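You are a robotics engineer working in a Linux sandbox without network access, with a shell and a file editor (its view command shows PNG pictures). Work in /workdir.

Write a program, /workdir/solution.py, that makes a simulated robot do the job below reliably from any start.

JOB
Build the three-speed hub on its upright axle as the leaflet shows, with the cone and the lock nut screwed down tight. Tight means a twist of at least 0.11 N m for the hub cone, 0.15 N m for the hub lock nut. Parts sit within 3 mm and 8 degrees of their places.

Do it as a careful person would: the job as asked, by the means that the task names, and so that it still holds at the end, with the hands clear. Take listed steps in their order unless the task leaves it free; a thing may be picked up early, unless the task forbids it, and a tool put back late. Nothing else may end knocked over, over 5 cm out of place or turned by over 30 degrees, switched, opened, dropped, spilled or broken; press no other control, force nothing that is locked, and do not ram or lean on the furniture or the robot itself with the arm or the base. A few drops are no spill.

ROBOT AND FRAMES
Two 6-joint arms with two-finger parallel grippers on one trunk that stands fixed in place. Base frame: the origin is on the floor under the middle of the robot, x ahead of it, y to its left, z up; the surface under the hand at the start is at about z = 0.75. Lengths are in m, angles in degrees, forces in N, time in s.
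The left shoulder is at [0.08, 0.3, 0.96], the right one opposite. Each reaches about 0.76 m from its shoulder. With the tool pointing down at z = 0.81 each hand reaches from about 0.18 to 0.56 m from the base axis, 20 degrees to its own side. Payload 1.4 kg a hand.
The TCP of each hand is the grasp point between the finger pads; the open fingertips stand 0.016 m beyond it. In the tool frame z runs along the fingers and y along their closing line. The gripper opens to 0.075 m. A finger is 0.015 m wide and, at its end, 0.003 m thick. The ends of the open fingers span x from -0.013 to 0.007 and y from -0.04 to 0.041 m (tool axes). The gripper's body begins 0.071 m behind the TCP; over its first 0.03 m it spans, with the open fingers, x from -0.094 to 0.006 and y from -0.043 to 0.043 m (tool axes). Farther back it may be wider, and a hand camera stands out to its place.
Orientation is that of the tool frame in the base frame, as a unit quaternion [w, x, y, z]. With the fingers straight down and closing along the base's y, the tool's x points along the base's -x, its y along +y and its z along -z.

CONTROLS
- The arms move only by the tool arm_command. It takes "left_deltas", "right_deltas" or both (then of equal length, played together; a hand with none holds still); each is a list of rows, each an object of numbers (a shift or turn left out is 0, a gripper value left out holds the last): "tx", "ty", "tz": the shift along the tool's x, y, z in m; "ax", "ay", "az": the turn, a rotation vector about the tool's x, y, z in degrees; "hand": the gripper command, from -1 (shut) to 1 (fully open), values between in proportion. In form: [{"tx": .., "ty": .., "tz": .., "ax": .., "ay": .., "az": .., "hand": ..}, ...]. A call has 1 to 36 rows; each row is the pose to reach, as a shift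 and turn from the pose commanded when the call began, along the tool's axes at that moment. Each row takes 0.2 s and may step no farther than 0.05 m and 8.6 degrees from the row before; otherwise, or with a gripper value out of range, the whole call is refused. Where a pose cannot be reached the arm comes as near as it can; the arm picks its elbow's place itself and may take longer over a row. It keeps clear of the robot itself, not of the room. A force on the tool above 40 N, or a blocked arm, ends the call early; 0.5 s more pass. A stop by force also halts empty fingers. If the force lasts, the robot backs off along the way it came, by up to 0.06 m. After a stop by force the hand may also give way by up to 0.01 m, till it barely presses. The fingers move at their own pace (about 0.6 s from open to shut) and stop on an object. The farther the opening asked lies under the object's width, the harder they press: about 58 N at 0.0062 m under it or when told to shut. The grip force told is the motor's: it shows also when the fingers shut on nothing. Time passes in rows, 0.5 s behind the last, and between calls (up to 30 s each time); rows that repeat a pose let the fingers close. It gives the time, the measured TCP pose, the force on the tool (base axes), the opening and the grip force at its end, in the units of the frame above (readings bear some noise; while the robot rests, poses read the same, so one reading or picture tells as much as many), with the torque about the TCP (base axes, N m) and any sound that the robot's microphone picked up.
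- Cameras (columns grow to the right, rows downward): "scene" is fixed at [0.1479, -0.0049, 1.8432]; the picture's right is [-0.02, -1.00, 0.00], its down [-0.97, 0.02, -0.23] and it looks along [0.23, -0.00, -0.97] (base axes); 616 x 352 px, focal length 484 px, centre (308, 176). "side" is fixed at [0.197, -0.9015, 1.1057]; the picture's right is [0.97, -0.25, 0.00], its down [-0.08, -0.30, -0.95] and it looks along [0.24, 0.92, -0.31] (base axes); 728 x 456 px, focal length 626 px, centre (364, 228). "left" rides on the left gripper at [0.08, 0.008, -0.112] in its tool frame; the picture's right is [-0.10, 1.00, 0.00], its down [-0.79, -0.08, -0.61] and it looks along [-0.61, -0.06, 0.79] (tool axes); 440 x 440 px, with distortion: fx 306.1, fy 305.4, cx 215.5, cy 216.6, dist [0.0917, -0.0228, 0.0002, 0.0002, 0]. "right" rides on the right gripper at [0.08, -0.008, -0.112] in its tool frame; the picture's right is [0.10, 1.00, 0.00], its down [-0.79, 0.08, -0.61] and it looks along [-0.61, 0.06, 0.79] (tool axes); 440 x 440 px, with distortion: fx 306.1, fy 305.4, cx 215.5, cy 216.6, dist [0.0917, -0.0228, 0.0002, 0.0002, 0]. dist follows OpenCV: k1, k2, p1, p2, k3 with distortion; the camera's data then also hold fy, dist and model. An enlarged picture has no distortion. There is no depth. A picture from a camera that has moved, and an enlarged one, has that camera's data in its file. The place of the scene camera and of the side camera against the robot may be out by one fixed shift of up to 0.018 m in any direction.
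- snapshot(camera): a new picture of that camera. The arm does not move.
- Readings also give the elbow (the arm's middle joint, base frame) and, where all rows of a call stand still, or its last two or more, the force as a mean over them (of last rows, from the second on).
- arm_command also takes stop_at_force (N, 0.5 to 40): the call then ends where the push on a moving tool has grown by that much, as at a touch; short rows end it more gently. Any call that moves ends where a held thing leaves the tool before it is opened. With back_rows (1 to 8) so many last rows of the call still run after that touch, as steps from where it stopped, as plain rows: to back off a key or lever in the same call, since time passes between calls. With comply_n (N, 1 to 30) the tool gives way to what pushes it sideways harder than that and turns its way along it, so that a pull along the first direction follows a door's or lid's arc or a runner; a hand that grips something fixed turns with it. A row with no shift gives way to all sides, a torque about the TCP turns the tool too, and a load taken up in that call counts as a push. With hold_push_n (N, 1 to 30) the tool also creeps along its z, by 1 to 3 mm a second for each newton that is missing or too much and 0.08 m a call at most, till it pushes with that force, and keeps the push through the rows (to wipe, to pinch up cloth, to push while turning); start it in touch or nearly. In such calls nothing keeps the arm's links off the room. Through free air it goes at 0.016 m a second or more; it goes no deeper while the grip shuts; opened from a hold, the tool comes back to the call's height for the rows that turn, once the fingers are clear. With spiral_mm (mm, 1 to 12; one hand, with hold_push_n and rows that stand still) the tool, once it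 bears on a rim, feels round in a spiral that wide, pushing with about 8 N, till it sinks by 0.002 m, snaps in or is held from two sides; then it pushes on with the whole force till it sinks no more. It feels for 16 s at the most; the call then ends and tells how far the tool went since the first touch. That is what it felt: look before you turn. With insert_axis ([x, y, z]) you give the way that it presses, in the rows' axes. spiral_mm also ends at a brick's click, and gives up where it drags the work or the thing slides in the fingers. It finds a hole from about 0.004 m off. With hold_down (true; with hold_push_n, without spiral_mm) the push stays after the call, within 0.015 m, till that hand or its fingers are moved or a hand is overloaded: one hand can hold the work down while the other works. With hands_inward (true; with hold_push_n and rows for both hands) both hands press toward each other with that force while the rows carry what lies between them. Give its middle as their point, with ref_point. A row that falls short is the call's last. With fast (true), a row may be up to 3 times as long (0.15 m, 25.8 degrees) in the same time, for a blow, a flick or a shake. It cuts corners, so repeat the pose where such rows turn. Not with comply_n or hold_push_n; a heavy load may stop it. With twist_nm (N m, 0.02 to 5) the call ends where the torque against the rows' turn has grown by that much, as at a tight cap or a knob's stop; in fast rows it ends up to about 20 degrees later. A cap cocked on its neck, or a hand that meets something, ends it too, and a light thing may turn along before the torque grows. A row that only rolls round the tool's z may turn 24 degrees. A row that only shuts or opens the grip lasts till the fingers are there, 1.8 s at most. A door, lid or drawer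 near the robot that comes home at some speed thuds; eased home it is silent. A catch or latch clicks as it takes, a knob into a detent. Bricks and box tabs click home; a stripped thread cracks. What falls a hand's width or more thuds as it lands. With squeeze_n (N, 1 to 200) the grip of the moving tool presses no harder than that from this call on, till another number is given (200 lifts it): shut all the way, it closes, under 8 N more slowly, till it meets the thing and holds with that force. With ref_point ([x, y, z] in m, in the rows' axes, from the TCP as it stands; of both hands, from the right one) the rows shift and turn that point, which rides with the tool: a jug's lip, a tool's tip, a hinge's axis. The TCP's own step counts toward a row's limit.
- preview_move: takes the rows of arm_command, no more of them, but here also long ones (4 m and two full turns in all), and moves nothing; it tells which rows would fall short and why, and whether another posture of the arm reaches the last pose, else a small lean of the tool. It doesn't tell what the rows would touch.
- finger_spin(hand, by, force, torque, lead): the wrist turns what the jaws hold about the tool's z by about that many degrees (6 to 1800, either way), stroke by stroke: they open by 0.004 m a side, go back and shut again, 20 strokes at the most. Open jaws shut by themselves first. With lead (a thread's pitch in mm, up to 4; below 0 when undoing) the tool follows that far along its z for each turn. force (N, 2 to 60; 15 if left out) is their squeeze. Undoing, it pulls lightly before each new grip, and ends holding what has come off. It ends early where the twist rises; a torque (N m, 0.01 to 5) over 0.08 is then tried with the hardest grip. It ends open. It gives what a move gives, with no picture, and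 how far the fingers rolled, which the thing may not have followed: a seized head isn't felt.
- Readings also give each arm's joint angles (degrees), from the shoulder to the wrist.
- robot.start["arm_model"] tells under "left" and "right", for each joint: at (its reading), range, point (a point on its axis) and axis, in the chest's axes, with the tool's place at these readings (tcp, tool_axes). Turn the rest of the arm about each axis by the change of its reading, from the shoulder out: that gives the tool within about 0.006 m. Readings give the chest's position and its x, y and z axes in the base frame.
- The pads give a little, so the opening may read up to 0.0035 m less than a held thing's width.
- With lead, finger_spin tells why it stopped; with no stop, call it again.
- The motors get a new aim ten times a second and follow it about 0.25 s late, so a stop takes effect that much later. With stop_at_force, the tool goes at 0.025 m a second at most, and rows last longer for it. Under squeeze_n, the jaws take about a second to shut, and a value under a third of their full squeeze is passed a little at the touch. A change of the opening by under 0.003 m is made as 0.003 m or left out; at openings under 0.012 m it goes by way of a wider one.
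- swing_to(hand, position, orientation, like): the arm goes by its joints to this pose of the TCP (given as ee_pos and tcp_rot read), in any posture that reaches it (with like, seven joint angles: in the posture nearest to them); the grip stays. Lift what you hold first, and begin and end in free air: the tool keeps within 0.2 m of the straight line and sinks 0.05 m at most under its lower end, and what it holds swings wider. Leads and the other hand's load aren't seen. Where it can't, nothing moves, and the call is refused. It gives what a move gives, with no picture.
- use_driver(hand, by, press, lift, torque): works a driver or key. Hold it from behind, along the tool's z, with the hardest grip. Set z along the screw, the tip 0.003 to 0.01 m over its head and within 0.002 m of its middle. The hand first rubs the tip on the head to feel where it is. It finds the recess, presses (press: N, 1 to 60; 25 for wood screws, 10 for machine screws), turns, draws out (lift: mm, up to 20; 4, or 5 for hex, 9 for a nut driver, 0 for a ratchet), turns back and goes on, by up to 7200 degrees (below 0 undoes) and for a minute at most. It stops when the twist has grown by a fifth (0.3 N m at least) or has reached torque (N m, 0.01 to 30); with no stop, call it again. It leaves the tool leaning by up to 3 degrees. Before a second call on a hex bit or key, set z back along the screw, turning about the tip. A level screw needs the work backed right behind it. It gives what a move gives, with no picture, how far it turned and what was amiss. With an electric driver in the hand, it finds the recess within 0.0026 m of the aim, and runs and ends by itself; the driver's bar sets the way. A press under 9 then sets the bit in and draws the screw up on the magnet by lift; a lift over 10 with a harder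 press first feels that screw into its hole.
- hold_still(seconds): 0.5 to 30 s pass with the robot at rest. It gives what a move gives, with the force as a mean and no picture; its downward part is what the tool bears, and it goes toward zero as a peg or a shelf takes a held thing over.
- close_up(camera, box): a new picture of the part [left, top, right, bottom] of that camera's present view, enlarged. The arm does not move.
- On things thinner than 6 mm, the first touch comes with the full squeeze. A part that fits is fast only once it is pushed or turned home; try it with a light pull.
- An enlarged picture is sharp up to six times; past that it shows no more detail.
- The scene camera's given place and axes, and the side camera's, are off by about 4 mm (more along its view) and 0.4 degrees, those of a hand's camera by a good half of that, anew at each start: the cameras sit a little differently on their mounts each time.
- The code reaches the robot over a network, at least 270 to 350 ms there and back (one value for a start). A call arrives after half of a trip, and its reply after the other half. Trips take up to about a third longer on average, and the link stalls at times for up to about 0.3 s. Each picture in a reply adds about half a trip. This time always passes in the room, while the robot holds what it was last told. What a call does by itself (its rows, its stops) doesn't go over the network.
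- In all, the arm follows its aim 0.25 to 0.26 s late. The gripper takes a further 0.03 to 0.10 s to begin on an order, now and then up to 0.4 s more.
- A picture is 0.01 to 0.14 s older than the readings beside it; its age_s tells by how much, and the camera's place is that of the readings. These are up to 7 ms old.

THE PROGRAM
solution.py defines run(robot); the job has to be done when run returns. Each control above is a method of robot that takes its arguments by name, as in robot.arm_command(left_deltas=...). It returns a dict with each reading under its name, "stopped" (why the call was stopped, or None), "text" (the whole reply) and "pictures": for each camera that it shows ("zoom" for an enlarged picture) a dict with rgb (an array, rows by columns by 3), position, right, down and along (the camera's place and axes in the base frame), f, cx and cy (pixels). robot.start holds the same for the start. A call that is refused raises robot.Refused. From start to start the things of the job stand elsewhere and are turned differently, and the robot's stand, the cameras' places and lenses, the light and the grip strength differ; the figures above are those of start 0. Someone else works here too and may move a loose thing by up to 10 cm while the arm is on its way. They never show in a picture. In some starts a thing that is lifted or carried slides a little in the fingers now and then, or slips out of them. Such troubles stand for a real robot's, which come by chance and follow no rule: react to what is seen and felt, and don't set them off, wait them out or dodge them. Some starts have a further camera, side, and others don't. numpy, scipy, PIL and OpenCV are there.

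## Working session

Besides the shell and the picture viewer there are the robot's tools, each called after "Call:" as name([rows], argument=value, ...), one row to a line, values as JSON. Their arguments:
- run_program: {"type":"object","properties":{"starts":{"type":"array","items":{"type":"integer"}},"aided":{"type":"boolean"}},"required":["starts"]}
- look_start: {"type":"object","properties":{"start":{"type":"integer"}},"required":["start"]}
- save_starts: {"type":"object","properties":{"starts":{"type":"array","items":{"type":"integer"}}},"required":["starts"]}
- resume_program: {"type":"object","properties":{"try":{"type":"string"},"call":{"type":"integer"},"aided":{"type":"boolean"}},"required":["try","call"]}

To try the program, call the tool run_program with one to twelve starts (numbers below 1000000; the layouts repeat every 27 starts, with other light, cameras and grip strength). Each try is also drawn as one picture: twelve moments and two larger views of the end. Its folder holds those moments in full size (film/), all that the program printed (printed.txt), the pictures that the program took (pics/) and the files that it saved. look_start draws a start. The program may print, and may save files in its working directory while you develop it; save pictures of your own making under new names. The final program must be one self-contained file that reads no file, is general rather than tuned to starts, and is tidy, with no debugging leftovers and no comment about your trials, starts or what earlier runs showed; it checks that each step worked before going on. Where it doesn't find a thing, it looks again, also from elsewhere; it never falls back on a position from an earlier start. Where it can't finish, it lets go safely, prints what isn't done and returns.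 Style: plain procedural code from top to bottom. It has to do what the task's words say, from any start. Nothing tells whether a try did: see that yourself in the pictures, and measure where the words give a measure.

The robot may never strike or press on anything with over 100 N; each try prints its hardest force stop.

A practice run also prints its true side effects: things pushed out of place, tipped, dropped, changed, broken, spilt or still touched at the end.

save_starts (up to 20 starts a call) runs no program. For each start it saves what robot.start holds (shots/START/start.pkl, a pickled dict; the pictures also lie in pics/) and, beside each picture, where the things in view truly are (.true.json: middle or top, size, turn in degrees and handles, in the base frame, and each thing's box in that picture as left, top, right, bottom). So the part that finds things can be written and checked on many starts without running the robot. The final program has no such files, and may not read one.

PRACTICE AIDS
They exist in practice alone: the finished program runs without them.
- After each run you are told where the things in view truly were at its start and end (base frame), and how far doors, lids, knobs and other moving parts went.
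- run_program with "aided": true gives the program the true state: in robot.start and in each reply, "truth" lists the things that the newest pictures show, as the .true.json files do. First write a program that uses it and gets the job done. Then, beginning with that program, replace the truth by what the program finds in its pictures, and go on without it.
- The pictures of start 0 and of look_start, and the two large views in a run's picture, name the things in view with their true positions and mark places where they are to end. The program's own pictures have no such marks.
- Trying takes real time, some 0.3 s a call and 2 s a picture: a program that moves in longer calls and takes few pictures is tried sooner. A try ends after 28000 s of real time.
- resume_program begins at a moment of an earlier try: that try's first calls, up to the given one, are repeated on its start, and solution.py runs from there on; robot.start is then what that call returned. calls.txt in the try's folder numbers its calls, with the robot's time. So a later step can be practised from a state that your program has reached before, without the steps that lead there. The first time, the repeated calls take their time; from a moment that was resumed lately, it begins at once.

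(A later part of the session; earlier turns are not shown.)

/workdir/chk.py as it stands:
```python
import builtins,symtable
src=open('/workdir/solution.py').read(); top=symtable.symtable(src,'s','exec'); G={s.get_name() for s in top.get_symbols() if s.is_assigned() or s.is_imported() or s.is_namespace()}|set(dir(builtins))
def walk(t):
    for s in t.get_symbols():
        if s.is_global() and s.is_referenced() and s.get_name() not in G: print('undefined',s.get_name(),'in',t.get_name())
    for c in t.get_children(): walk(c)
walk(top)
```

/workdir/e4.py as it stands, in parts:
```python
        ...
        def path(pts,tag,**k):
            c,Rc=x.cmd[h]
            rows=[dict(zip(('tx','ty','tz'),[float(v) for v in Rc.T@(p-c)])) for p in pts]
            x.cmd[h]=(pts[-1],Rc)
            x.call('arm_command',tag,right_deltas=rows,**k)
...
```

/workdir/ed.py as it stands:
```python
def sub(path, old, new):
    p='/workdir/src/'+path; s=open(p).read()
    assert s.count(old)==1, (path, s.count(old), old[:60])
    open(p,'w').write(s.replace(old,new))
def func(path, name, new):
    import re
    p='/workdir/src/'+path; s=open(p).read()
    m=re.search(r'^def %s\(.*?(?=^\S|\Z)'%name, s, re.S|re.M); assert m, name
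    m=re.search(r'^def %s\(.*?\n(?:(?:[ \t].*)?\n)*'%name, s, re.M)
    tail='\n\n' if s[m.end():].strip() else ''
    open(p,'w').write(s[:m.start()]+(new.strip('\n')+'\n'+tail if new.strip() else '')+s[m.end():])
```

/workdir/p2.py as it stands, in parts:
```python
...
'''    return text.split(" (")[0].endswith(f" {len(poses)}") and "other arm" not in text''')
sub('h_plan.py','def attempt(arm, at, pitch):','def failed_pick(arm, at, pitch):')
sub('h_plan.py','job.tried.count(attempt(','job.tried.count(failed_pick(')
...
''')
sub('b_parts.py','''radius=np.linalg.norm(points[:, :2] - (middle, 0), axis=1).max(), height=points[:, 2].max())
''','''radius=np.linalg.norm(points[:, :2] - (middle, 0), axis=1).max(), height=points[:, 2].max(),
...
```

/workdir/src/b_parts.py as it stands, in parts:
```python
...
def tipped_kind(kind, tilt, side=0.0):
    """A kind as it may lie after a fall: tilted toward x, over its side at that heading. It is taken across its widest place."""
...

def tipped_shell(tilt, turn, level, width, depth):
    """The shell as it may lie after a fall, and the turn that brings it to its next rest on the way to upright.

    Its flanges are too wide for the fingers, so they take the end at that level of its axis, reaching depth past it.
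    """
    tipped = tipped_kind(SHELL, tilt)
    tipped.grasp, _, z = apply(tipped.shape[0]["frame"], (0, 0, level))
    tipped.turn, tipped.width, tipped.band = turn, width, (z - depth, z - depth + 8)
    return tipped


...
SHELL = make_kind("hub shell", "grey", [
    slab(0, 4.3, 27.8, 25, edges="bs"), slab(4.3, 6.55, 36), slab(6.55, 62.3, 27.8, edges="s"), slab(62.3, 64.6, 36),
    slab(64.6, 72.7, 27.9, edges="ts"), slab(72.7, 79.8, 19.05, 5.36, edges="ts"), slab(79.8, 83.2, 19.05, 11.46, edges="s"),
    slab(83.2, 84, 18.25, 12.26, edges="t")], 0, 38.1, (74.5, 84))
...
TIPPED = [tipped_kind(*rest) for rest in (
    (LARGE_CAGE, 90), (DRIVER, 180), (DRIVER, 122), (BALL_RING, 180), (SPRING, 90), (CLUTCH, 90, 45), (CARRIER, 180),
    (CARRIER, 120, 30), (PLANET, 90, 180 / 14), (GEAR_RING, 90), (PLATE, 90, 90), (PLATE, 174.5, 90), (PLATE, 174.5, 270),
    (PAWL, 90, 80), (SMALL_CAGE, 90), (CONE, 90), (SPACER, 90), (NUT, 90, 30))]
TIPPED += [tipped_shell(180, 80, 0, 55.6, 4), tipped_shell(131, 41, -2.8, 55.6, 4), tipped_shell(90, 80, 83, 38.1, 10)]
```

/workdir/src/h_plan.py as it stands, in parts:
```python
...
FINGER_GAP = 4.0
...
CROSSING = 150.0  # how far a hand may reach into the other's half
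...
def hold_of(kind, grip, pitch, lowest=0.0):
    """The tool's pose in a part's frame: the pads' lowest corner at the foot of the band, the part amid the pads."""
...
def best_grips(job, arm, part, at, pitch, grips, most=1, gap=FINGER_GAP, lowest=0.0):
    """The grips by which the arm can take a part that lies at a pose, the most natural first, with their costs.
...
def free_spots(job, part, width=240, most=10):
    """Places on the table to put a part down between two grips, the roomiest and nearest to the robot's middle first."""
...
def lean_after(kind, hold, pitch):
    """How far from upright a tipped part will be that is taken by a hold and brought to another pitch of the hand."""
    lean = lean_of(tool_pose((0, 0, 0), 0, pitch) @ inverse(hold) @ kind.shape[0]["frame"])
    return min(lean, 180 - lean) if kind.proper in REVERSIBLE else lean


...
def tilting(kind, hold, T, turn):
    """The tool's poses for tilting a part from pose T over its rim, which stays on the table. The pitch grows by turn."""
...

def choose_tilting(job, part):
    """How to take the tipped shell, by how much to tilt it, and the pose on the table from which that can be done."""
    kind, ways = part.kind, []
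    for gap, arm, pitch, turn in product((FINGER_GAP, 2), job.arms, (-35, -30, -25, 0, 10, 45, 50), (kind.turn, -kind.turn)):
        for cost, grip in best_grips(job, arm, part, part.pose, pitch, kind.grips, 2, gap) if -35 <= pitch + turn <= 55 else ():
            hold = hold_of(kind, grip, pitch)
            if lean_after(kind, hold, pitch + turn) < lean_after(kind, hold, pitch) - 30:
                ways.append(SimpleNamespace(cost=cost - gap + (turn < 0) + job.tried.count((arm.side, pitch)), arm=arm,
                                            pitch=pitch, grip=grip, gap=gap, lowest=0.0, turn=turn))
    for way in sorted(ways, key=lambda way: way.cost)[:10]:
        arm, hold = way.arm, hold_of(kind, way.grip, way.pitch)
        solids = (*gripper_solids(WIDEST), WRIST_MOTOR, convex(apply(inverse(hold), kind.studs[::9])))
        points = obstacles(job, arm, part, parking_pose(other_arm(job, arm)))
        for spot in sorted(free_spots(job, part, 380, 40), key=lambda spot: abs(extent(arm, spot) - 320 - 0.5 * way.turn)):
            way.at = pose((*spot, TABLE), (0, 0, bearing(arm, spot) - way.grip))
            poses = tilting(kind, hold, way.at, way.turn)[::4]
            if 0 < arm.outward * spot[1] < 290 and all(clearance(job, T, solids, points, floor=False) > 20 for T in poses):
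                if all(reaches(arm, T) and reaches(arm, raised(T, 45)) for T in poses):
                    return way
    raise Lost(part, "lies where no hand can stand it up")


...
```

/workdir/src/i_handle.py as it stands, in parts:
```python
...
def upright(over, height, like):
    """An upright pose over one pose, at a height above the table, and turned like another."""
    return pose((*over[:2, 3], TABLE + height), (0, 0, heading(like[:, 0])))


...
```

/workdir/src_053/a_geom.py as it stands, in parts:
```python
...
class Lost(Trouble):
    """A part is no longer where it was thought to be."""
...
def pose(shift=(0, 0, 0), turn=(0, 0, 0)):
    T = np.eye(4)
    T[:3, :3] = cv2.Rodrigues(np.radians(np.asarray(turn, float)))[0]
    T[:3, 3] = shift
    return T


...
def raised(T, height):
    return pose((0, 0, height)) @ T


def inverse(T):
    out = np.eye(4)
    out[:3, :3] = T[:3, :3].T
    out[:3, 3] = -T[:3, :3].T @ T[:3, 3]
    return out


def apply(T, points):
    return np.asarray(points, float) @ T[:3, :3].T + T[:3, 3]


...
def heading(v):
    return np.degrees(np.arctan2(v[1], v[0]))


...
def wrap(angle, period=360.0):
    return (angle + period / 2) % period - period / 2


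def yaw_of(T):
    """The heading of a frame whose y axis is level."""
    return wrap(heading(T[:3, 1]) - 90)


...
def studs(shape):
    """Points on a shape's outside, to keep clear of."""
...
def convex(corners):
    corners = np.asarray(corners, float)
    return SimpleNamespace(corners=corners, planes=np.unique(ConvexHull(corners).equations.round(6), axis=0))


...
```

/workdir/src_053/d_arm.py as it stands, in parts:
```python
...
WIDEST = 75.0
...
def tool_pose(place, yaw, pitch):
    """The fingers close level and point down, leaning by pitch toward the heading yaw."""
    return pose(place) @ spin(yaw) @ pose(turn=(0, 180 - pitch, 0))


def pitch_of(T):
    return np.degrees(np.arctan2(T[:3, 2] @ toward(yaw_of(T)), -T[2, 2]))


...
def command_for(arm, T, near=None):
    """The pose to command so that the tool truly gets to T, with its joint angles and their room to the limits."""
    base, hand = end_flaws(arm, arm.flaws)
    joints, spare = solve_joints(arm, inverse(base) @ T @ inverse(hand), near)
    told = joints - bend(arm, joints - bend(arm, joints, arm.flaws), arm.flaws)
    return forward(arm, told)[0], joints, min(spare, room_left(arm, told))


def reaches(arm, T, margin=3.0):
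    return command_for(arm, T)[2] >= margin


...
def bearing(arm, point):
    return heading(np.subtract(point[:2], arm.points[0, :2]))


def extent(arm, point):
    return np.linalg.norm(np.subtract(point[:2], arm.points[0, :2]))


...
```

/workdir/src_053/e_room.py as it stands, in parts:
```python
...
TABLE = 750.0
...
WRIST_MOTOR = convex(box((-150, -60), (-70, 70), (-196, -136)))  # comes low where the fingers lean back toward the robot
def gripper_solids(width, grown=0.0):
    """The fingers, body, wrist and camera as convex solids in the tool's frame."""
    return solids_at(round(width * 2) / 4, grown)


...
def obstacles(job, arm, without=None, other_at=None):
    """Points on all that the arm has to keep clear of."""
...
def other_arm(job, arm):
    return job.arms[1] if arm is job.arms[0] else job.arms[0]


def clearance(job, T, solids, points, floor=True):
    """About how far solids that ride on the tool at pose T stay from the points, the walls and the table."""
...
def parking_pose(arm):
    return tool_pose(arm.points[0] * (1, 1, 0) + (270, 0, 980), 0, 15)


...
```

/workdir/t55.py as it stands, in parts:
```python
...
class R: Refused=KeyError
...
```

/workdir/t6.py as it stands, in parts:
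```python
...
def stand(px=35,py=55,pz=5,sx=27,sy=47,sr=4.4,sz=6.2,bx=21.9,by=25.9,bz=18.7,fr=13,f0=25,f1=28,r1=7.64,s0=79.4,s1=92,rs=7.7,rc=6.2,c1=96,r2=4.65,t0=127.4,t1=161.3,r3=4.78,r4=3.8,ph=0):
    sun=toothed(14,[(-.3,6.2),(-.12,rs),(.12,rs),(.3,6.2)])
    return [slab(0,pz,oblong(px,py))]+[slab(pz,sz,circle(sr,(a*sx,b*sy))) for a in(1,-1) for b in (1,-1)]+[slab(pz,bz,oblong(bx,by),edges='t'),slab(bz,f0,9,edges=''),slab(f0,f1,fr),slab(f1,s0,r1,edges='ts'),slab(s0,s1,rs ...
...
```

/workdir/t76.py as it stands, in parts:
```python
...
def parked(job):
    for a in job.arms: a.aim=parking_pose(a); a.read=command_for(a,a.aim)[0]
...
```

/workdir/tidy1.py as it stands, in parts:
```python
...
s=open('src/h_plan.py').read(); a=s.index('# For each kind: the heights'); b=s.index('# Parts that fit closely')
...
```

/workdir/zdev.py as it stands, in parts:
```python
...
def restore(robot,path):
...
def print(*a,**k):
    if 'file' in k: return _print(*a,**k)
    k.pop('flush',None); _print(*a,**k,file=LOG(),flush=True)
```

```bash
cd /workdir; cat src/k_main.py; cat x8.py x14.py mk.sh
```

```text
# ---------------------------------------------------------------- the steps of the job

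def seat_held_part(job, arm, gates):
    """Lowers the held part onto the hub and lets it go there."""
    part = arm.held
    bring_home(job, arm, gates)
    let_go(arm)
    part.fitted = True
    if part.kind.name not in TWISTS:
        part.pose = raised(part.pose, -above_seat(part))


def fit_part(job, part, way):
    """Takes a part from the table to its seat."""
    kind, arm, watcher = part.kind, way.arm, other_arm(job, way.arm)
    note("WAY", kind.name, arm.side, way.pitch, way.grip, way.gap, way.yaw, way.cost)
    base, seat, yaw = free_pins(job, kind)[0], None, way.yaw
    if base is not None:
        watch(job, watcher)
        look_at_hub(job, watcher, base, 0, 10)
        turn = base_turn(job, kind, yaw, way.grip)[0]
        if abs(turn) > 12 and kind is PLATE:
            raise Trouble("the planet carrier has turned")
        if abs(turn) > 6 and kind is not PLATE:
            turn_on_axle(job, base, turn)
        turn, seat = base_turn(job, kind, yaw, way.grip)
        yaw -= turn
    part.base, part.seat, part.way = base, seat, SimpleNamespace(arm=arm, pitch=way.pitch, low=yaw, high=yaw)
    take(job, part, way)
    short = pose(-12 * toward(yaw) * (kind in (PLANET, PAWL)))
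    travel(job, arm, short @ over_seat(job, kind, yaw, way.grip, GATES[kind.name][0][0] + 12) @ inverse(arm.grip))
    watch(job, watcher)
    look_in_hand(job, arm)
    seat_held_part(job, arm, GATES[kind.name])


def rescue(job):
    """Moves a part away from the stand that the growing hub would shut in. Tells whether it has moved one."""
    stuck = [part for part in job.parts if not part.fitted and hemmed_in(job, part)]
    for part in stuck:
        if job.tried.count("rescue") < 4 and (pick := choose_rescue(job, part)):
            note("RESCUE", part.kind.name, pick.arm.side, pick.pitch, pick.grip, pick.gap, pick.lowest)
            job.tried.append("rescue")
            take(job, part, pick)
            set_aside(job, pick.arm)
            park(job, pick.arm)
            return True
    if stuck and "second look" not in job.tried:
        job.tried.append("second look")
        raise Lost(stuck[0], "lies too near the stand")
    return False


def fetch(job, kind):
    """Brings a part of this kind to the hub or, if no hand can do that well in one go, to a better place on the table."""
    if kind in missing(job) and not lying(job, kind) and job.tried.count("search") < 2:
        job.tried.append("search")
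        search(job)
    if tipped := [part for part in job.parts if part.kind.proper]:
        return tilt_up(job, tipped[0]) if tipped[0].kind.proper is SHELL else stand_up(job, tipped[0])
    if rescue(job):
        return
    wanted = ORDER.count(kind) - len(fitted(job, kind))
    parts, berths = sorted(lying(job, kind), key=lambda part: -part.score)[:wanted], {}
    if not parts:
        raise Trouble(f"no {kind.name} is to be seen")
    if any(distance_to(TRUNK[0], part.pose[None, :3, 3]) < 90 for part in parts):
        for arm in job.arms:
            park(job, arm)
    for gap in (FINGER_GAP, 2.5, 1.5):
        ways = [(way, part) for part in parts if (way := choose_way(job, part, part.pose, berths, gap))]
        way, nearest = min(ways, key=lambda option: option[0].cost, default=(None, None))
        cost = np.inf if way is None else way.cost - 2 * job.tried.count("relay")
        for part in parts if cost > awkward(kind) else ():
            if relay := choose_relay(job, part, berths, gap, cost - 2.5):
                note("RELAY", kind.name, relay.arm.side, relay.pitch, relay.grip, gap, relay.at[:2, 3], cost)
                job.tried += ["relay", relay.spot]
                take(job, part, relay)
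                put_down(job, relay.arm, relay.at)
                return park(job, relay.arm)
        if way is not None:
            return fit_part(job, nearest, way)
    raise Lost(parts[0], "lies where no hand can take it")


def find_on_hub(job, part):
    """Measures with both cameras how high a part sits on its axle or pin. Tells whether it is there at all."""
    arms = sorted(job.arms, key=at_post)
    for arm in arms:
        watch(job, arm)
    if part.kind in (PLANET, PAWL):
        look_at_hub(job, arms[-1], part.base, 0, 25)
    if max(look_at_hub(job, arm, part, rise, twist) for arm, rise, twist in zip(arms[::-1], (9, 3), (25, 5))) > 0.5:
        return True
    half = (GATES[part.kind.name][0][0] + 2 - SEATS[part.kind.name]) / 2
    for arm in arms:
        part.pose = raised(part.pose, half - above_seat(part))
        if look_at_hub(job, arm, part, half + 1.5, 0 if part.kind.period < 60 else 15) > 0.5:
            return True
    if part.kind is PAWL:
        part.pose = raised(part.pose, 1.5 - above_seat(part))
        return any(look_at_hub(job, arm, part, 1.5, 180) > 0.5 for arm in arms)
    return False


def askew(part):
    """Tells whether a pawl has swung out from between its stops."""
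    return part.kind is PAWL and abs(wrap(heading(part.pose[:, 0]) - heading((part.base.pose @ part.seat)[:, 0]))) > 12


def reseat(job, part):
    """Takes hold of a part that hangs above its seat and brings it down. One that sits askew or keeps hanging is taken off."""
    kind = part.kind
    way = part.way if kind in (PLANET, PAWL) else choose_swing(job, part, 0)
    arm, yaws = way.arm, wrap(heading(part.pose[:, 0]) + np.array(kind.grips))
    yaw = yaws[np.abs(wrap(yaws - (way.low + way.high) / 2)).argmin()]
    straddle(job, way, part, yaw)
    grip_on_axle(arm, part, yaw, way.pitch, 200)
    arm.held, arm.grip, part.fitted = part, inverse(arm.bias @ tool_now(arm)) @ part.pose, False
    arm.hold = inverse(arm.grip)
    job.tried.append("reseat")
    if askew(part) or job.tried.count("reseat") % 3 == 0:
        raise Trouble(f"the {kind.name} has to come off again")
    watch(job, other_arm(job, arm))
    seat_held_part(job, arm, [gate for gate in GATES[kind.name] if gate[0] < held_height(arm) + 3])


def secure(job, part):
    """Checks a part that has been put on the hub, and works it home if need be. Tells whether it is done."""
    if not find_on_hub(job, part):
        raise Lost(part, "is not on the hub")
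    threaded = part.kind.name in TWISTS
    if threaded and above_seat(part) < 8:
        screw_down(job, part)
        if find_on_hub(job, part) and above_seat(part) < 1.2:
            return True
        raise Trouble(f"the {part.kind.name} is tight short of its seat")
    if above_seat(part) < 1.6 and not askew(part):
        return True
    note("HUNG", part.kind.name, above_seat(part))
    reseat(job, part)
    return False


def set_aside(job, arm):
    """Lifts the held part clear and sets it down on a free spot of the table."""
    part, hold = arm.held, arm.hold
    rise = AXLE_TIP + 10 if over_hub(job, held_pose(arm)) else 20
    if held_height(arm) < rise:
        ease(arm)
        move(arm, raised(arm.aim, rise - held_height(arm) + 8), step=8)
    for spot in free_spots(job, part):
        at = pose((*spot, TABLE), (0, 0, bearing(arm, spot) - yaw_of(hold))) @ pose((-part.kind.middle, 0, 0))
        if best_grips(job, arm, part, at, pitch_of(hold), [round(yaw_of(hold)) % 360]):
            make_room(job, arm, raised(at, 25) @ hold)
            if plan_route(job, arm, arm.aim, raised(at, 25) @ hold):
                return put_down(job, arm, at)
    raise Trouble(f"there is no room to put the {part.kind.name} down")


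def back_off(job, arm):
    """Moves the tool a little way up, outward or back, wherever that gives it more room."""
    solids, points = riding_solids(arm), obstacles(job, arm)
    for shift in ((0, 0, 30), (0, 50 * arm.outward, 10), (-40, 0, 10)):
        start = arm.aim
        gaps = [clearance(job, pose(np.multiply(shift, share)) @ start, solids, points) for share in np.linspace(0, 1, 6)]
        if reaches(arm, pose(shift) @ start, 1) and min(gaps) > min(gaps[0], 6) - 1.5:
            move(arm, pose(shift) @ start, step=8, settle=0)


def free_hand(job, arm):
    """Empties a hand without dropping anything, and parks it."""
    if arm.held:
        set_aside(job, arm)
    elif arm.opening == 0 and arm.width > 3:
        ease(arm)
        set_fingers(arm, arm.width + 2 * FINGER_GAP)
    if arm.aim[2, 3] < TABLE + AXLE_TIP + 20 and reaches(arm, raised(arm.aim, 25), 1):
        move(arm, raised(arm.aim, 25), step=8, settle=0)
    park(job, arm)


def free_hands(job):
    """Frees both hands, the lower one first; one that is hemmed in backs off and waits for the other."""
    waiting = sorted(job.arms, key=lambda arm: arm.aim[2, 3])
    for _ in range(6):
        arm = waiting.pop(0)
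        try:
            free_hand(job, arm)
        except Lost:
            raise
        except Trouble:
            back_off(job, arm)
            waiting.append(arm)
        if not waiting:
            return
    raise Trouble("the hands can't get clear")


def look_again(job, part):
    """Looks for a part that got lost: on the hub if it was lost over it, then on the table round there."""
    place = middle_of(part)
    if place[2] > TABLE + 25 and over_hub(job, part.pose, 100) and not part.kind.proper:
        part.pose, part.fitted = job.stand if part.base is None else part.base.pose @ part.seat, True
        part.pose = raised(part.pose, -above_seat(part))
        job.parts.append(part)
        if find_on_hub(job, part):
            return
        job.parts.pop()
    search(job, place)
    search(job)


def build(job, kind):
    """Does one step of the leaflet, setting right what goes wrong on the way. Tells whether it got done."""
    before, job.tried = len(fitted(job, kind)), []
    lost, upset = None, False
    for _ in range(14):
        try:
            if upset:
                free_hands(job)
                upset = False
            if lost is not None:
                part, lost = lost, None
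                look_again(job, part)
            if len(fitted(job, kind)) == before:
                fetch(job, kind)
            elif secure(job, part := next(part for part in fitted(job, kind) if not part.done)):
                part.done = True
                return True
        except Trouble as trouble:
            print(f"Trouble: {trouble}.")
            upset = True
            if isinstance(trouble, Lost):
                lost = trouble.part
                job.parts = [part for part in job.parts if part is not lost]
    return False


def survey(job):
    """Learns the arms' errors, and finds the stand, the table's edges, the leaflet and the parts."""
    calibrate(job)
    for arm in job.arms:
        arm.lookouts = lookouts(arm)
    search(job, mapping=True)
    for arm in job.arms:
        arm.post = find_post(job, arm)
    note("MISSING", [kind.name for kind in missing(job)], len(job.parts), "STAND", job.stand[:2, 3])


def clear_hands(job):
    """Leaves both hands empty and parked. A part that can't be carried off is set down where it is."""
    for _ in range(3):
        try:
            return free_hands(job)
        except Exception as trouble:
            print(f"Trouble: {trouble}.")
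        for arm in job.arms:
            if arm.held:
                with suppress(Trouble):
                    lower(arm, -3, 10)
                    let_go(arm)


def run(robot):
    cv2.setNumThreads(1)
    job = SimpleNamespace(arms=[make_arm(robot, side) for side in ("right", "left")], parts=[], stand=None, sightings=[],
                          tried=[], fixed_points=np.zeros((0, 3)), table=np.zeros((2, 2)), leaflet=(), walls=walls())
    steps = list(ORDER)
    try:
        survey(job)
        note("checkpoint", job, 0)
        while steps and build(job, steps[0]):
            steps.pop(0)
            note("checkpoint", job, len(ORDER) - len(steps))
    except Exception as trouble:
        note("Error", __import__("traceback").format_exc()[-1200:])
        print(f"Trouble: {trouble}.")
    clear_hands(job)
    print("Not done: " + ", ".join(kind.name for kind in steps) + "." if steps else "The hub is built and screwed tight.")
RESUME=None; LAST=18
final_run=run
def run(robot):
    cv2.setNumThreads(1)
    robot=Tap(robot); NOTE['robot']=robot; t0=time.time()
    try:
        if RESUME:
            job=restore(robot,'/workdir/runs/%s/cp_%d.pkl'%RESUME)
            for n,k in list(enumerate(ORDER))[RESUME[1]:LAST]:
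                if not build(job,k): print('FAILED',n,k.name); break
                checkpoint(job,str(n+1))
            clear_hands(job)
        else:
            del ORDER[LAST:]; final_run(robot)
    except Exception: print(traceback.format_exc()[-1200:])
    print('calls',robot.n,'wall',round(time.time()-t0),'in calls',round(robot.wall),'cpu',round(time.process_time()))
CASES={420:('045_start420',10,11,'pawl plate',(536,0)),417:('045_start417',12,13,'blue pawl',(480,-370)),153:('040_start153',0,0,'lock nut',None)}
CASE=CASES[420]
def run(robot):
    cv2.setNumThreads(1)
    robot=Tap(robot); NOTE['robot']=robot; t0=time.time(); now=robot.start
    try:
        job=restore(robot,'/workdir/runs/%s/cp_%d.pkl'%CASE[:2])
        for a in job.arms:
            take_readings(a,now); a.command=a.read; a.aim=tool_now(a); a.adrift=True; a.opening=a.width if a.width>3 else 0; a.held=None
        job.parts=[p for p in job.parts if p.fitted or p.kind.name!=CASE[3]]
        job.tried=[]; free_hands(job)
        search(job,np.array([*CASE[4],750.]))
        for n,k in list(enumerate(ORDER))[CASE[1]:CASE[2]]:
            if not build(job,k): print('FAILED',n,k.name); break
            checkpoint(job,str(n+1))
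        clear_hands(job)
    except Exception: print(traceback.format_exc()[-1200:])
    print('calls',robot.n,'wall',round(time.time()-t0),'in calls',round(robot.wall),'cpu',round(time.process_time()))
#!/bin/bash
cd /workdir; for f in src/*.py "$@"; do cat $f; echo; echo; done > solution.py
python3 chk.py
```

```bash
cd /workdir; ./mk.sh zdev.py x8.py; cat > t90.py <<'E'
exec(open('t76.py').read().split("if __name__")[0])
job=restore(R(),'runs/052_start437/cp_13.pkl'); job.tried=[]; parked(job)
part=[p for p in job.parts if p.kind is SHELL][0]
print('stand',job.stand[:2,3],[ (p.kind.name,p.pose[:2,3].round()) for p in job.parts if not p.fitted], job.leaflet and job.leaflet[0].corners.min(0), job.leaflet and job.leaflet[0].corners.max(0))
for kind in TIPPED[-3:]:
    part.kind=kind; part.pose=pose((423,-301,750),(0,0,0))
    print(kind.turn,'grasp',kind.grasp,'band',kind.band,'radius',kind.radius,'height',kind.height)
    for arm, pitch, turn in product(job.arms[:1], (-35, -30, -25, 0, 10, 45, 50), (kind.turn, -kind.turn)):
        if not -35 <= pitch + turn <= 55: continue
        g=best_grips(job, arm, part, part.pose, pitch, kind.grips, 2, 4)
        for cost,grip in g[:1]:
            hold=hold_of(kind,grip,pitch)
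            print('  pitch',pitch,turn,'grip',grip,'lean',round(lean_after(kind,hold,pitch)),round(lean_after(kind,hold,pitch+turn)))
            if lean_after(kind, hold, pitch + turn) < lean_after(kind, hold, pitch) - 30:
                solids = (*gripper_solids(WIDEST), WRIST_MOTOR, convex(apply(inverse(hold), kind.studs[::9])))
                points = obstacles(job, arm, part, parking_pose(other_arm(job, arm)))
                for spot in [s for s in free_spots(job, part, 380, 40) if s[1]<0][:9]:
                    at = pose((*spot, TABLE), (0, 0, bearing(arm, spot) - grip))
                    poses = tilting(kind, hold, at, turn)[::4]
                    print('     ',spot.round(),round(extent(arm,spot)),[round(clearance(job, T, solids, points, floor=False)) for T in poses],[round(command_for(arm,T)[2]) for T in poses],[round(command_for(arm,raised(T,45))[2]) for T in poses],[round(pitch_of(T)) for T in poses],[round(T[2,3]-750) for T in poses], [round(extent(arm,T[:3,3])) for T in poses])
        if not g: print('  pitch',pitch,turn,'no grip')
E
python3 t90.py
```

```text
stand [488.58  96.22] [('small ball cage', array([356., -58.])), ('lock nut', array([ 353., -306.])), ('green spacer', array([590., -37.])), ('hub cone', array([ 392., -183.])), ('blue pawl', array([196.,  11.])), ('hub shell', array([ 513., -177.]))] [674.32 -79.97 750.  ] [ 942.53  368.59 1020.  ]
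80 grasp -0.7455220353528342 band (np.float64(80.0), np.float64(88.0)) radius 36.7120541468522 height 84.0
  pitch -35 80 grip 290 lean 180 100
      [480. -84.] 472 [35, 50, 41, 20] [-90, 2, 60, 28] [-90, -90, 50, 32] [-35, -8, 18, 45] [96, 95, 76, 50] [473, 428, 388, 359]
      [440. -44.] 458 [1, 17, 18, 7] [-90, 7, 61, 25] [-90, -3, 52, 29] [-35, -8, 18, 45] [96, 95, 76, 50] [459, 414, 374, 344]
      [ 300. -144.] 286 [50, 50, -3, -54] [-1, 34, 24, -9] [-9, 25, 31, 1] [-35, -8, 18, 45] [96, 95, 76, 50] [287, 242, 202, 173]
      [ 480. -264.] 422 [50, 50, 45, 23] [-90, 17, 54, 16] [-90, 8, 54, 21] [-35, -8, 18, 45] [96, 95, 76, 50] [422, 377, 337, 308]
      [ 480. -144.] 448 [48, 36, 16, -3] [-90, 11, 61, 23] [-90, 1, 52, 26] [-35, -8, 18, 45] [96, 95, 76, 50] [449, 404, 364, 334]
      [ 420. -104.] 410 [35, 29, 22, -7] [-90, 19, 51, 14] [-90, 10, 54, 19] [-35, -8, 18, 45] [96, 95, 76, 50] [411, 366, 326, 296]
      [ 300. -224.] 252 [50, 49, -33, -54] [6, 37, 17, -9] [-2, 26, 25, 1] [-35, -8, 18, 45] [96, 95, 76, 50] [253, 207, 168, 138]
      [ 480. -204.] 431 [43, 34, 19, 7] [-90, 15, 57, 19] [-90, 6, 54, 23] [-35, -8, 18, 45] [96, 95, 76, 50] [432, 387, 347, 317]
      [ 420. -264.] 362 [35, 27, 14, -30] [-90, 27, 40, 4] [-90, 18, 45, 9] [-35, -8, 18, 45] [96, 95, 76, 50] [363, 317, 278, 248]
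  pitch -30 80 grip 290 lean 180 100
      [480. -84.] 472 [48, 50, 40, 22] [-90, 13, 62, 24] [-90, 3, 58, 27] [-30, -3, 23, 50] [96, 95, 76, 50] [474, 428, 388, 358]
      [440. -44.] 458 [5, 17, 18, 7] [-90, 17, 58, 20] [-90, 8, 59, 24] [-30, -3, 23, 50] [96, 95, 76, 50] [460, 414, 374, 344]
      [ 300. -144.] 286 [50, 50, -10, -65] [5, 39, 19, -12] [-3, 29, 27, -2] [-30, -3, 23, 50] [96, 95, 76, 50] [288, 242, 202, 172]
      [ 480. -264.] 422 [50, 50, 44, 23] [-90, 25, 48, 12] [-90, 16, 54, 16] [-30, -3, 23, 50] [96, 95, 76, 50] [423, 377, 337, 308]
      [ 480. -144.] 448 [48, 36, 16, -3] [-90, 19, 55, 18] [-90, 10, 59, 21] [-30, -3, 23, 50] [96, 95, 76, 50] [449, 404, 364, 334]
      [ 420. -104.] 410 [35, 29, 22, -8] [-90, 26, 46, 9] [-90, 18, 51, 14] [-30, -3, 23, 50] [96, 95, 76, 50] [411, 366, 326, 296]
      [ 300. -224.] 252 [50, 39, -36, -65] [11, 41, 13, -31] [3, 30, 22, -9] [-30, -3, 23, 50] [96, 95, 76, 50] [253, 208, 168, 138]
      [ 480. -204.] 431 [43, 34, 19, 7] [-90, 23, 51, 14] [-90, 14, 56, 18] [-30, -3, 23, 50] [96, 95, 76, 50] [432, 387, 347, 317]
      [ 420. -264.] 362 [35, 27, 14, -31] [-19, 33, 34, -1] [-90, 24, 40, 5] [-30, -3, 23, 50] [96, 95, 76, 50] [363, 318, 278, 248]
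  pitch -25 80 grip 300 lean 180 100
      [480. -84.] 472 [50, 50, 39, 21] [-90, 23, 56, 19] [-90, 13, 61, 22] [-25, 2, 28, 55] [97, 95, 76, 51] [474, 428, 388, 358]
      [440. -44.] 458 [11, 27, 17, 7] [-90, 26, 52, 16] [-90, 17, 57, 19] [-25, 2, 28, 55] [97, 95, 76, 51] [460, 414, 374, 344]
      [ 300. -144.] 286 [50, 47, -15, -78] [10, 44, 15, -15] [2, 34, 23, -5] [-25, 2, 28, 55] [97, 95, 76, 51] [288, 242, 202, 172]
      [ 480. -264.] 422 [50, 50, 43, 23] [-90, 32, 43, 8] [-90, 23, 48, 11] [-25, 2, 28, 55] [97, 95, 76, 51] [423, 378, 338, 307]
      [ 480. -144.] 448 [49, 37, 16, -3] [-90, 28, 50, 14] [-90, 19, 55, 17] [-25, 2, 28, 55] [97, 95, 76, 51] [450, 404, 364, 334]
      [ 420. -104.] 410 [34, 30, 21, -8] [-90, 34, 40, 5] [-90, 25, 46, 9] [-25, 2, 28, 55] [97, 95, 76, 51] [411, 366, 326, 296]
      [ 300. -224.] 252 [50, 28, -36, -78] [16, 42, 9, -55] [7, 34, 18, -24] [-25, 2, 28, 55] [97, 95, 76, 51] [253, 208, 168, 138]
      [ 480. -204.] 431 [42, 33, 19, 7] [-90, 31, 45, 10] [-90, 22, 50, 13] [-25, 2, 28, 55] [97, 95, 76, 51] [432, 387, 347, 317]
      [ 420. -264.] 362 [34, 27, 14, -31] [-7, 39, 29, -6] [-17, 30, 35, 0] [-25, 2, 28, 55] [97, 95, 76, 51] [363, 318, 278, 248]
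  pitch 45 -80 grip 0 lean 180 100
      [480. -84.] 472 [50, 50, 34, -68] [58, 35, -90, -90] [63, 26, -90, -90] [45, 18, -8, -35] [95, 96, 79, 55] [465, 510, 551, 583]
      [440. -44.] 458 [37, 25, 15, -26] [54, 40, -90, -90] [59, 31, -90, -90] [45, 18, -8, -35] [95, 96, 79, 55] [451, 496, 537, 569]
      [ 300. -144.] 286 [-6, 47, 22, 3] [15, 53, 22, -90] [22, 50, 14, -90] [45, 18, -8, -35] [95, 96, 79, 55] [279, 324, 365, 397]
      [ 480. -264.] 422 [50, 50, 50, 50] [45, 47, -90, -90] [49, 38, -90, -90] [45, 18, -8, -35] [95, 96, 79, 55] [414, 459, 500, 532]
      [ 480. -144.] 448 [48, 50, 45, -37] [52, 42, -90, -90] [56, 33, -90, -90] [45, 18, -8, -35] [95, 96, 79, 55] [441, 486, 527, 559]
      [ 420. -104.] 410 [32, 44, 50, -15] [42, 49, -90, -90] [47, 40, -90, -90] [45, 18, -8, -35] [95, 96, 79, 55] [403, 448, 489, 520]
      [ 300. -224.] 252 [-9, 41, 19, -2] [9, 45, 28, -90] [17, 51, 19, -90] [45, 18, -8, -35] [95, 96, 79, 55] [245, 290, 330, 362]
      [ 480. -204.] 431 [41, 50, 50, -18] [47, 45, -90, -90] [52, 36, -90, -90] [45, 18, -8, -35] [95, 96, 79, 55] [424, 469, 510, 541]
      [ 420. -264.] 362 [34, 45, 50, 50] [31, 55, -2, -90] [36, 45, -90, -90] [45, 18, -8, -35] [95, 96, 79, 55] [355, 400, 440, 472]
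  pitch 50 -80 grip 0 lean 180 100
      [480. -84.] 472 [50, 50, 35, -58] [52, 47, -90, -90] [56, 38, -90, -90] [50, 23, -3, -30] [94, 95, 79, 55] [465, 510, 550, 582]
      [440. -44.] 458 [37, 32, 16, -11] [49, 50, -90, -90] [53, 41, -90, -90] [50, 23, -3, -30] [94, 95, 79, 55] [451, 496, 536, 568]
      [ 300. -144.] 286 [-20, 41, 23, 7] [10, 47, 30, -90] [17, 54, 21, -90] [50, 23, -3, -30] [94, 95, 79, 55] [279, 324, 364, 396]
      [ 480. -264.] 422 [50, 50, 50, 50] [39, 56, -90, -90] [44, 47, -90, -90] [50, 23, -3, -30] [94, 95, 79, 55] [414, 459, 499, 531]
      [ 480. -144.] 448 [48, 50, 48, -22] [46, 52, -90, -90] [50, 43, -90, -90] [50, 23, -3, -30] [94, 95, 79, 55] [441, 485, 526, 558]
      [ 420. -104.] 410 [32, 44, 50, 0] [37, 57, -90, -90] [41, 48, -90, -90] [50, 23, -3, -30] [94, 95, 79, 55] [403, 447, 488, 520]
      [ 300. -224.] 252 [-20, 41, 19, -2] [4, 39, 35, -10] [12, 46, 26, -19] [50, 23, -3, -30] [94, 95, 79, 55] [244, 289, 330, 362]
      [ 480. -204.] 431 [41, 50, 50, -16] [42, 55, -90, -90] [46, 46, -90, -90] [50, 23, -3, -30] [94, 95, 79, 55] [423, 468, 509, 541]
      [ 420. -264.] 362 [34, 45, 50, 50] [25, 63, 13, -90] [31, 53, 3, -90] [50, 23, -3, -30] [94, 95, 79, 55] [354, 399, 440, 472]
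41 grasp -28.60203832590286 band (np.float64(67.33210316045343), np.float64(75.33210316045343)) radius 48.85450911802583 height 93.84362894264062
  pitch -35 41 no grip
  pitch -30 41 no grip
  pitch -25 41 no grip
  pitch 0 41 grip 0 lean 131 90
      [480. -84.] 472 [50, 47, 39, 30] [19, 48, 61, 41] [9, 40, 65, 44] [0, 14, 27, 41] [82, 73, 60, 43] [442, 423, 407, 395]
      [440. -44.] 458 [16, 31, 18, 8] [22, 50, 57, 38] [13, 42, 61, 41] [0, 14, 27, 41] [82, 73, 60, 43] [428, 409, 393, 381]
      [ 480. -284.] 420 [50, 50, 50, 48] [30, 55, 47, 28] [21, 46, 51, 32] [0, 14, 27, 41] [82, 73, 60, 43] [390, 371, 355, 343]
      [ 300. -144.] 286 [46, 31, -3, -51] [45, 35, 17, -1] [35, 41, 24, 6] [0, 14, 27, 41] [82, 73, 60, 43] [256, 237, 221, 209]
      [ 480. -144.] 448 [47, 29, 25, 19] [25, 52, 54, 35] [16, 43, 59, 38] [0, 14, 27, 41] [82, 73, 60, 43] [418, 399, 383, 371]
      [ 300. -224.] 252 [45, 2, -18, -51] [45, 28, 10, -7] [36, 34, 18, 3] [0, 14, 27, 41] [82, 73, 60, 43] [221, 203, 187, 174]
      [ 480. -224.] 427 [50, 38, 24, 12] [29, 54, 49, 30] [20, 45, 53, 33] [0, 14, 27, 41] [82, 73, 60, 43] [396, 378, 362, 349]
  pitch 10 41 grip 0 lean 131 90
      [480. -84.] 472 [50, 50, 43, 30] [38, 65, 49, 31] [29, 56, 53, 33] [10, 24, 37, 51] [83, 74, 60, 43] [441, 422, 406, 394]
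      [440. -44.] 458 [35, 31, 18, 8] [40, 67, 45, 28] [31, 57, 49, 30] [10, 24, 37, 51] [83, 74, 60, 43] [427, 408, 392, 380]
      [ 480. -284.] 420 [50, 50, 50, 46] [46, 56, 35, 18] [37, 60, 40, 21] [10, 24, 37, 51] [83, 74, 60, 43] [389, 370, 354, 341]
      [ 300. -144.] 286 [46, 18, -26, -74] [44, 25, 7, -11] [45, 32, 14, -3] [10, 24, 37, 51] [83, 74, 60, 43] [255, 236, 220, 208]
      [ 480. -144.] 448 [47, 29, 25, 19] [42, 64, 42, 25] [33, 58, 46, 27] [10, 24, 37, 51] [83, 74, 60, 43] [416, 398, 382, 369]
      [ 300. -224.] 252 [24, -12, -26, -75] [36, 18, 1, -15] [43, 26, 10, -4] [10, 24, 37, 51] [83, 74, 60, 43] [220, 201, 185, 173]
      [ 480. -224.] 427 [48, 35, 25, 13] [45, 58, 37, 20] [36, 60, 41, 23] [10, 24, 37, 51] [83, 74, 60, 43] [395, 376, 360, 348]
  pitch 10 -41 grip 0 lean 131 172
  pitch 45 -41 grip 0 lean 131 172
  pitch 50 -41 grip 0 lean 131 172
80 grasp 48.550000000000004 band (np.float64(25.92603740168495), np.float64(33.92603740168495)) radius 52.80402446783768 height 71.92603740168495
  pitch -35 80 no grip
  pitch -30 80 no grip
  pitch -25 80 no grip
  pitch 45 -80 grip 0 lean 90 170
  pitch 50 -80 grip 0 lean 90 170
```

```bash
cd /workdir; cat > tmp/e.py <<'E'
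import sys; sys.path.insert(0,'.')
from ed import *
func('b_parts.py','tipped_shell','''def tipped_shell(tilt, rest, level, width, depth):
    """The shell as it may lie after a fall, with the tilt of its next rest on the way to upright.

    Its flanges are too wide for the fingers, so they take the end at that level of its axis, reaching depth past it.
    """
    tipped = tipped_kind(SHELL, tilt)
    tipped.grasp, _, z = apply(tipped.shape[0]["frame"], (0, 0, level))
    tipped.rest, tipped.width, tipped.band = rest, width, (z - depth, z - depth + 8)
    return tipped
''')
sub('b_parts.py','tipped_shell(180, 80, 0, 55.6, 4), tipped_shell(131, 41, -2.8, 55.6, 4), tipped_shell(90, 80, 83, 38.1, 10)','tipped_shell(180, 90, 0, 55.6, 4), tipped_shell(131, 90, -2.8, 55.6, 4), tipped_shell(90, 0, 83, 38.1, 10)')
func('h_plan.py','tilting','''def tilts(job, part):
    """The ways to take the tipped shell and pitch the hand so far that the shell, once let go, settles in its next rest."""
    kind, pitches = part.kind, range(-30, 71, 10)
    for gap, arm, pitch in product((FINGER_GAP, 2), job.arms, pitches):
        for cost, grip in best_grips(job, arm, part, part.pose, pitch, kind.grips, 2, gap):
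            hold = hold_of(kind, grip, pitch)
            if min(apply(part.pose @ hold, solid.corners)[:, 2].min() for solid in gripper_solids(WIDEST)) > TABLE + 12:
                for end in pitches:
                    if (miss := abs(lean_after(kind, hold, end) - kind.rest)) < (22 if kind.rest else 32):
                        yield SimpleNamespace(cost=cost + max(miss, 10) / 8 - gap + job.tried.count((arm.side, pitch)), arm=arm,
                                              pitch=pitch, grip=grip, gap=gap, lowest=0.0, end=end, roll=0)
''')
func('h_plan.py','choose_tilting','''def choose_tilting(job, part):
    """The best way to tilt the shell, with the tool's pose for setting it down: far out, where a hand has room to take it anew."""
    kind, spots = part.kind, sorted(free_spots(job, part, 380, 40), key=lambda spot: -spot[0])
    for way in sorted(tilts(job, part), key=lambda way: way.cost)[:20]:
        arm, load = way.arm, apply(inverse(hold_of(kind, way.grip, way.pitch)), kind.studs)
        solids = (*gripper_solids(WIDEST), WRIST_MOTOR)
        points = obstacles(job, arm, part, parking_pose(other_arm(job, arm)))
        for spot, turn in product(spots, (0, 30, -30, 60, -60)):
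            at = tool_pose((0, 0, 0), bearing(arm, spot) + turn, way.end)
            low, high = apply(at, load).min(0), apply(at, load).max(0)
            way.at = pose((*spot - (low + high)[:2] / 2, TABLE - low[2])) @ at
            poses = way.at, raised(way.at, 60)
            if arm.outward * spot[1] > -CROSSING and all(clearance(job, T, solids, points) > 12 for T in poses):
                if all(reaches(arm, T) for T in poses):
                    return way
    raise Lost(part, "lies where no hand can stand it up")
''')
E
python3 tmp/e.py; ./mk.sh zdev.py x8.py; cat > t90.py <<'E'
exec(open('t76.py').read().split("if __name__")[0])
job=restore(R(),'runs/052_start437/cp_13.pkl'); job.tried=[]; parked(job)
part=[p for p in job.parts if p.kind is SHELL][0]
def show(job,part,chain=True):
    t=time.time()
    try:
        w=choose_tilting(job,part); hold=hold_of(part.kind,w.grip,w.pitch)
        print(w.arm.side[0],w.pitch,'>',w.end,'grip',w.grip,w.gap,'c',round(w.cost,1),w.at[:3,3].round(),'turn',round(wrap(yaw_of(w.at)-bearing(w.arm,w.at[:3,3]))),'lean',round(lean_after(part.kind,hold,w.end)),'%.1fs'%(time.time()-t),end=' | ')
        if part.kind.rest and chain:
            F=w.at@inverse(hold)@part.kind.shape[0]['frame']; k=TIPPED[-1]
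            mid=apply(F,(0,0,34.5)); part.kind=k; part.pose=pose((*mid[:2],750),(0,0,heading(F[:,2]))); return show(job,part)
        print()
    except Trouble as e: print('NONE', round(time.time()-t,1))
for xy in ((423,-301),(205,-305),(230,-305),(300,-100),(600,-250),(650,-100),(400,250),(560,-400)):
    part.kind=TIPPED[-3]; part.pose=pose((*xy,750)); print(xy,end=' '); show(job,part)
for k in TIPPED[-2:]:
  for xy in ((480,-260),(260,-200),(600,-250)):
    for yaw in range(0,360,45):
      part.kind=k; part.pose=pose((*xy,750),(0,0,yaw)); print(k.rest,xy,yaw,end=' '); show(job,part,False)
E
python3 t90.py
```

```text
undefined tilting in tilt_up
(423, -301) r 60 > -30 grip 0 4.0 c -2.7 [298. -93. 793.] turn 52 lean 90 0.5s | r 50 > -30 grip 180 4.0 c -1.3 [ 300. -149.  844.] turn 61 lean 10 0.3s | 
(205, -305) r -30 > 50 grip 0 4.0 c -2.7 [ 435. -105.  800.] turn 0 lean 100 0.2s | NONE 0.4
(230, -305) r -30 > 50 grip 0 4.0 c -2.7 [ 435. -105.  800.] turn 0 lean 100 0.4s | NONE 0.4
(300, -100) r -20 > 60 grip 40 4.0 c -2.7 [ 435. -105.  800.] turn 0 lean 100 0.9s | NONE 0.4
(600, -250) r 60 > -30 grip 10 4.0 c -2.6 [298. -93. 793.] turn 52 lean 90 1.1s | r 50 > -30 grip 180 4.0 c -1.3 [ 300. -149.  844.] turn 61 lean 10 0.3s | 
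(650, -100) r 60 > -30 grip 20 4.0 c -2.7 [298. -93. 793.] turn 52 lean 90 2.5s | r 50 > -30 grip 180 4.0 c -1.3 [ 300. -149.  844.] turn 61 lean 10 0.3s | 
(400, 250) l 60 > -30 grip 350 4.0 c -2.7 [408. 270. 793.] turn 54 lean 90 0.6s | l 50 > -30 grip 180 4.0 c -1.3 [397. 311. 844.] turn 61 lean 10 0.3s | 
(560, -400) r 60 > -30 grip 350 4.0 c -2.7 [298. -93. 793.] turn 52 lean 90 1.1s | r 50 > -30 grip 180 4.0 c -1.3 [ 300. -149.  844.] turn 61 lean 10 0.4s | 
90 (480, -260) 0 r 0 > 40 grip 0 4.0 c -2.6 [ 435. -105.  794.] turn 0 lean 91 0.2s | 
90 (480, -260) 45 r -10 > 30 grip 0 4.0 c -1.8 [ 435. -104.  796.] turn 0 lean 91 0.2s | 
90 (480, -260) 90 r -30 > 10 grip 0 4.0 c -0.6 [ 436. -104.  798.] turn 0 lean 91 0.3s | 
90 (480, -260) 135 r 10 > -30 grip 180 4.0 c -1.5 [298. -94. 798.] turn 52 lean 91 0.3s | 
90 (480, -260) 180 r 10 > -30 grip 180 4.0 c -2.6 [298. -94. 798.] turn 52 lean 91 0.3s | 
90 (480, -260) 225 r 10 > -30 grip 180 4.0 c -1.8 [298. -94. 798.] turn 52 lean 91 0.3s | 
90 (480, -260) 270 r 10 > -30 grip 180 4.0 c -0.6 [298. -94. 798.] turn 52 lean 91 0.4s | 
90 (480, -260) 315 r -10 > 30 grip 0 4.0 c -1.5 [ 435. -104.  796.] turn 0 lean 91 0.2s | 
90 (260, -200) 0 r -30 > 10 grip 0 4.0 c -2.1 [ 436. -104.  798.] turn 0 lean 91 0.1s | 
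90 (260, -200) 45 r -30 > 10 grip 0 4.0 c -2.3 [ 436. -104.  798.] turn 0 lean 91 0.1s | 
90 (260, -200) 90 r -30 > 10 grip 0 4.0 c -1.2 [ 436. -104.  798.] turn 0 lean 91 0.2s | 
90 (260, -200) 135 r 10 > -30 grip 180 4.0 c -1.0 [298. -94. 798.] turn 52 lean 91 0.3s | 
90 (260, -200) 180 r 10 > -30 grip 180 4.0 c -2.1 [298. -94. 798.] turn 52 lean 91 0.2s | 
90 (260, -200) 225 r 10 > -30 grip 180 4.0 c -2.3 [298. -94. 798.] turn 52 lean 91 0.2s | 
90 (260, -200) 270 r 10 > -30 grip 180 4.0 c -1.2 [298. -94. 798.] turn 52 lean 91 0.3s | 
90 (260, -200) 315 r -30 > 10 grip 0 4.0 c -1.0 [ 436. -104.  798.] turn 0 lean 91 0.2s | 
90 (600, -250) 0 r 20 > 60 grip 0 4.0 c -2.6 [ 432. -106.  793.] turn 0 lean 91 0.2s | 
90 (600, -250) 45 r 30 > 60 grip 0 4.0 c -1.6 [ 434. -105.  806.] turn 0 lean 101 0.2s | 
90 (600, -250) 90 NONE 0.3
90 (600, -250) 135 r 50 > 0 grip 180 4.0 c -1.5 [ 517. -262.  796.] turn 27 lean 81 0.2s | 
90 (600, -250) 180 r 40 > -10 grip 180 4.0 c -2.6 [ 499. -243.  796.] turn 55 lean 81 0.2s | 
90 (600, -250) 225 r 40 > -10 grip 180 4.0 c -1.8 [ 499. -243.  796.] turn 55 lean 81 0.2s | 
90 (600, -250) 270 NONE 0.2
90 (600, -250) 315 r 30 > 60 grip 0 4.0 c -1.4 [ 434. -105.  806.] turn 0 lean 101 0.2s | 
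0 (480, -260) 0 r 10 > 70 grip 0 4.0 c -0.1 [496. -76. 836.] turn 0 lean 30 0.2s | 
0 (480, -260) 45 r 0 > 70 grip 0 4.0 c 0.4 [490. -79. 837.] turn 0 lean 20 0.2s | 
0 (480, -260) 90 r -20 > 70 grip 0 4.0 c -0.6 [474. -87. 835.] turn 0 lean 0 0.3s | 
0 (480, -260) 135 r 50 > -30 grip 180 4.0 c -1.5 [ 300. -149.  844.] turn 61 lean 10 0.3s | 
0 (480, -260) 180 r 50 > -30 grip 180 4.0 c -2.6 [ 300. -149.  844.] turn 61 lean 10 0.3s | 
0 (480, -260) 225 r 50 > -30 grip 180 4.0 c -1.8 [ 300. -149.  844.] turn 61 lean 10 0.3s | 
0 (480, -260) 270 r 50 > -30 grip 180 4.0 c -0.6 [ 300. -149.  844.] turn 61 lean 10 0.4s | 
0 (480, -260) 315 r 0 > 70 grip 0 4.0 c -0.1 [490. -79. 837.] turn 0 lean 20 0.1s | 
0 (260, -200) 0 r -30 > 60 grip 0 4.0 c -2.1 [474. -87. 834.] turn 0 lean 0 0.1s | 
0 (260, -200) 45 r -30 > 60 grip 0 4.0 c -2.3 [474. -87. 834.] turn 0 lean 0 0.1s | 
0 (260, -200) 90 r -30 > 60 grip 0 4.0 c -1.2 [474. -87. 834.] turn 0 lean 0 0.2s | 
0 (260, -200) 135 r 10 > 70 grip 0 2 c 7.4 [496. -76. 836.] turn 0 lean 30 0.2s | 
0 (260, -200) 180 NONE 0.1
0 (260, -200) 225 NONE 0.1
0 (260, -200) 270 r 50 > -30 grip 180 4.0 c -1.2 [ 300. -149.  844.] turn 61 lean 10 0.3s | 
0 (260, -200) 315 r -30 > 60 grip 0 4.0 c -1.0 [474. -87. 834.] turn 0 lean 0 0.2s | 
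0 (600, -250) 0 NONE 0.2
0 (600, -250) 45 NONE 0.2
0 (600, -250) 90 NONE 0.2
0 (600, -250) 135 r 50 > -30 grip 180 4.0 c -1.5 [ 300. -149.  844.] turn 61 lean 10 0.3s | 
0 (600, -250) 180 r 50 > -30 grip 180 4.0 c -2.6 [ 300. -149.  844.] turn 61 lean 10 0.3s | 
0 (600, -250) 225 r 50 > -30 grip 180 4.0 c -1.8 [ 300. -149.  844.] turn 61 lean 10 0.3s | 
0 (600, -250) 270 NONE 0.2
0 (600, -250) 315 NONE 0.1
```

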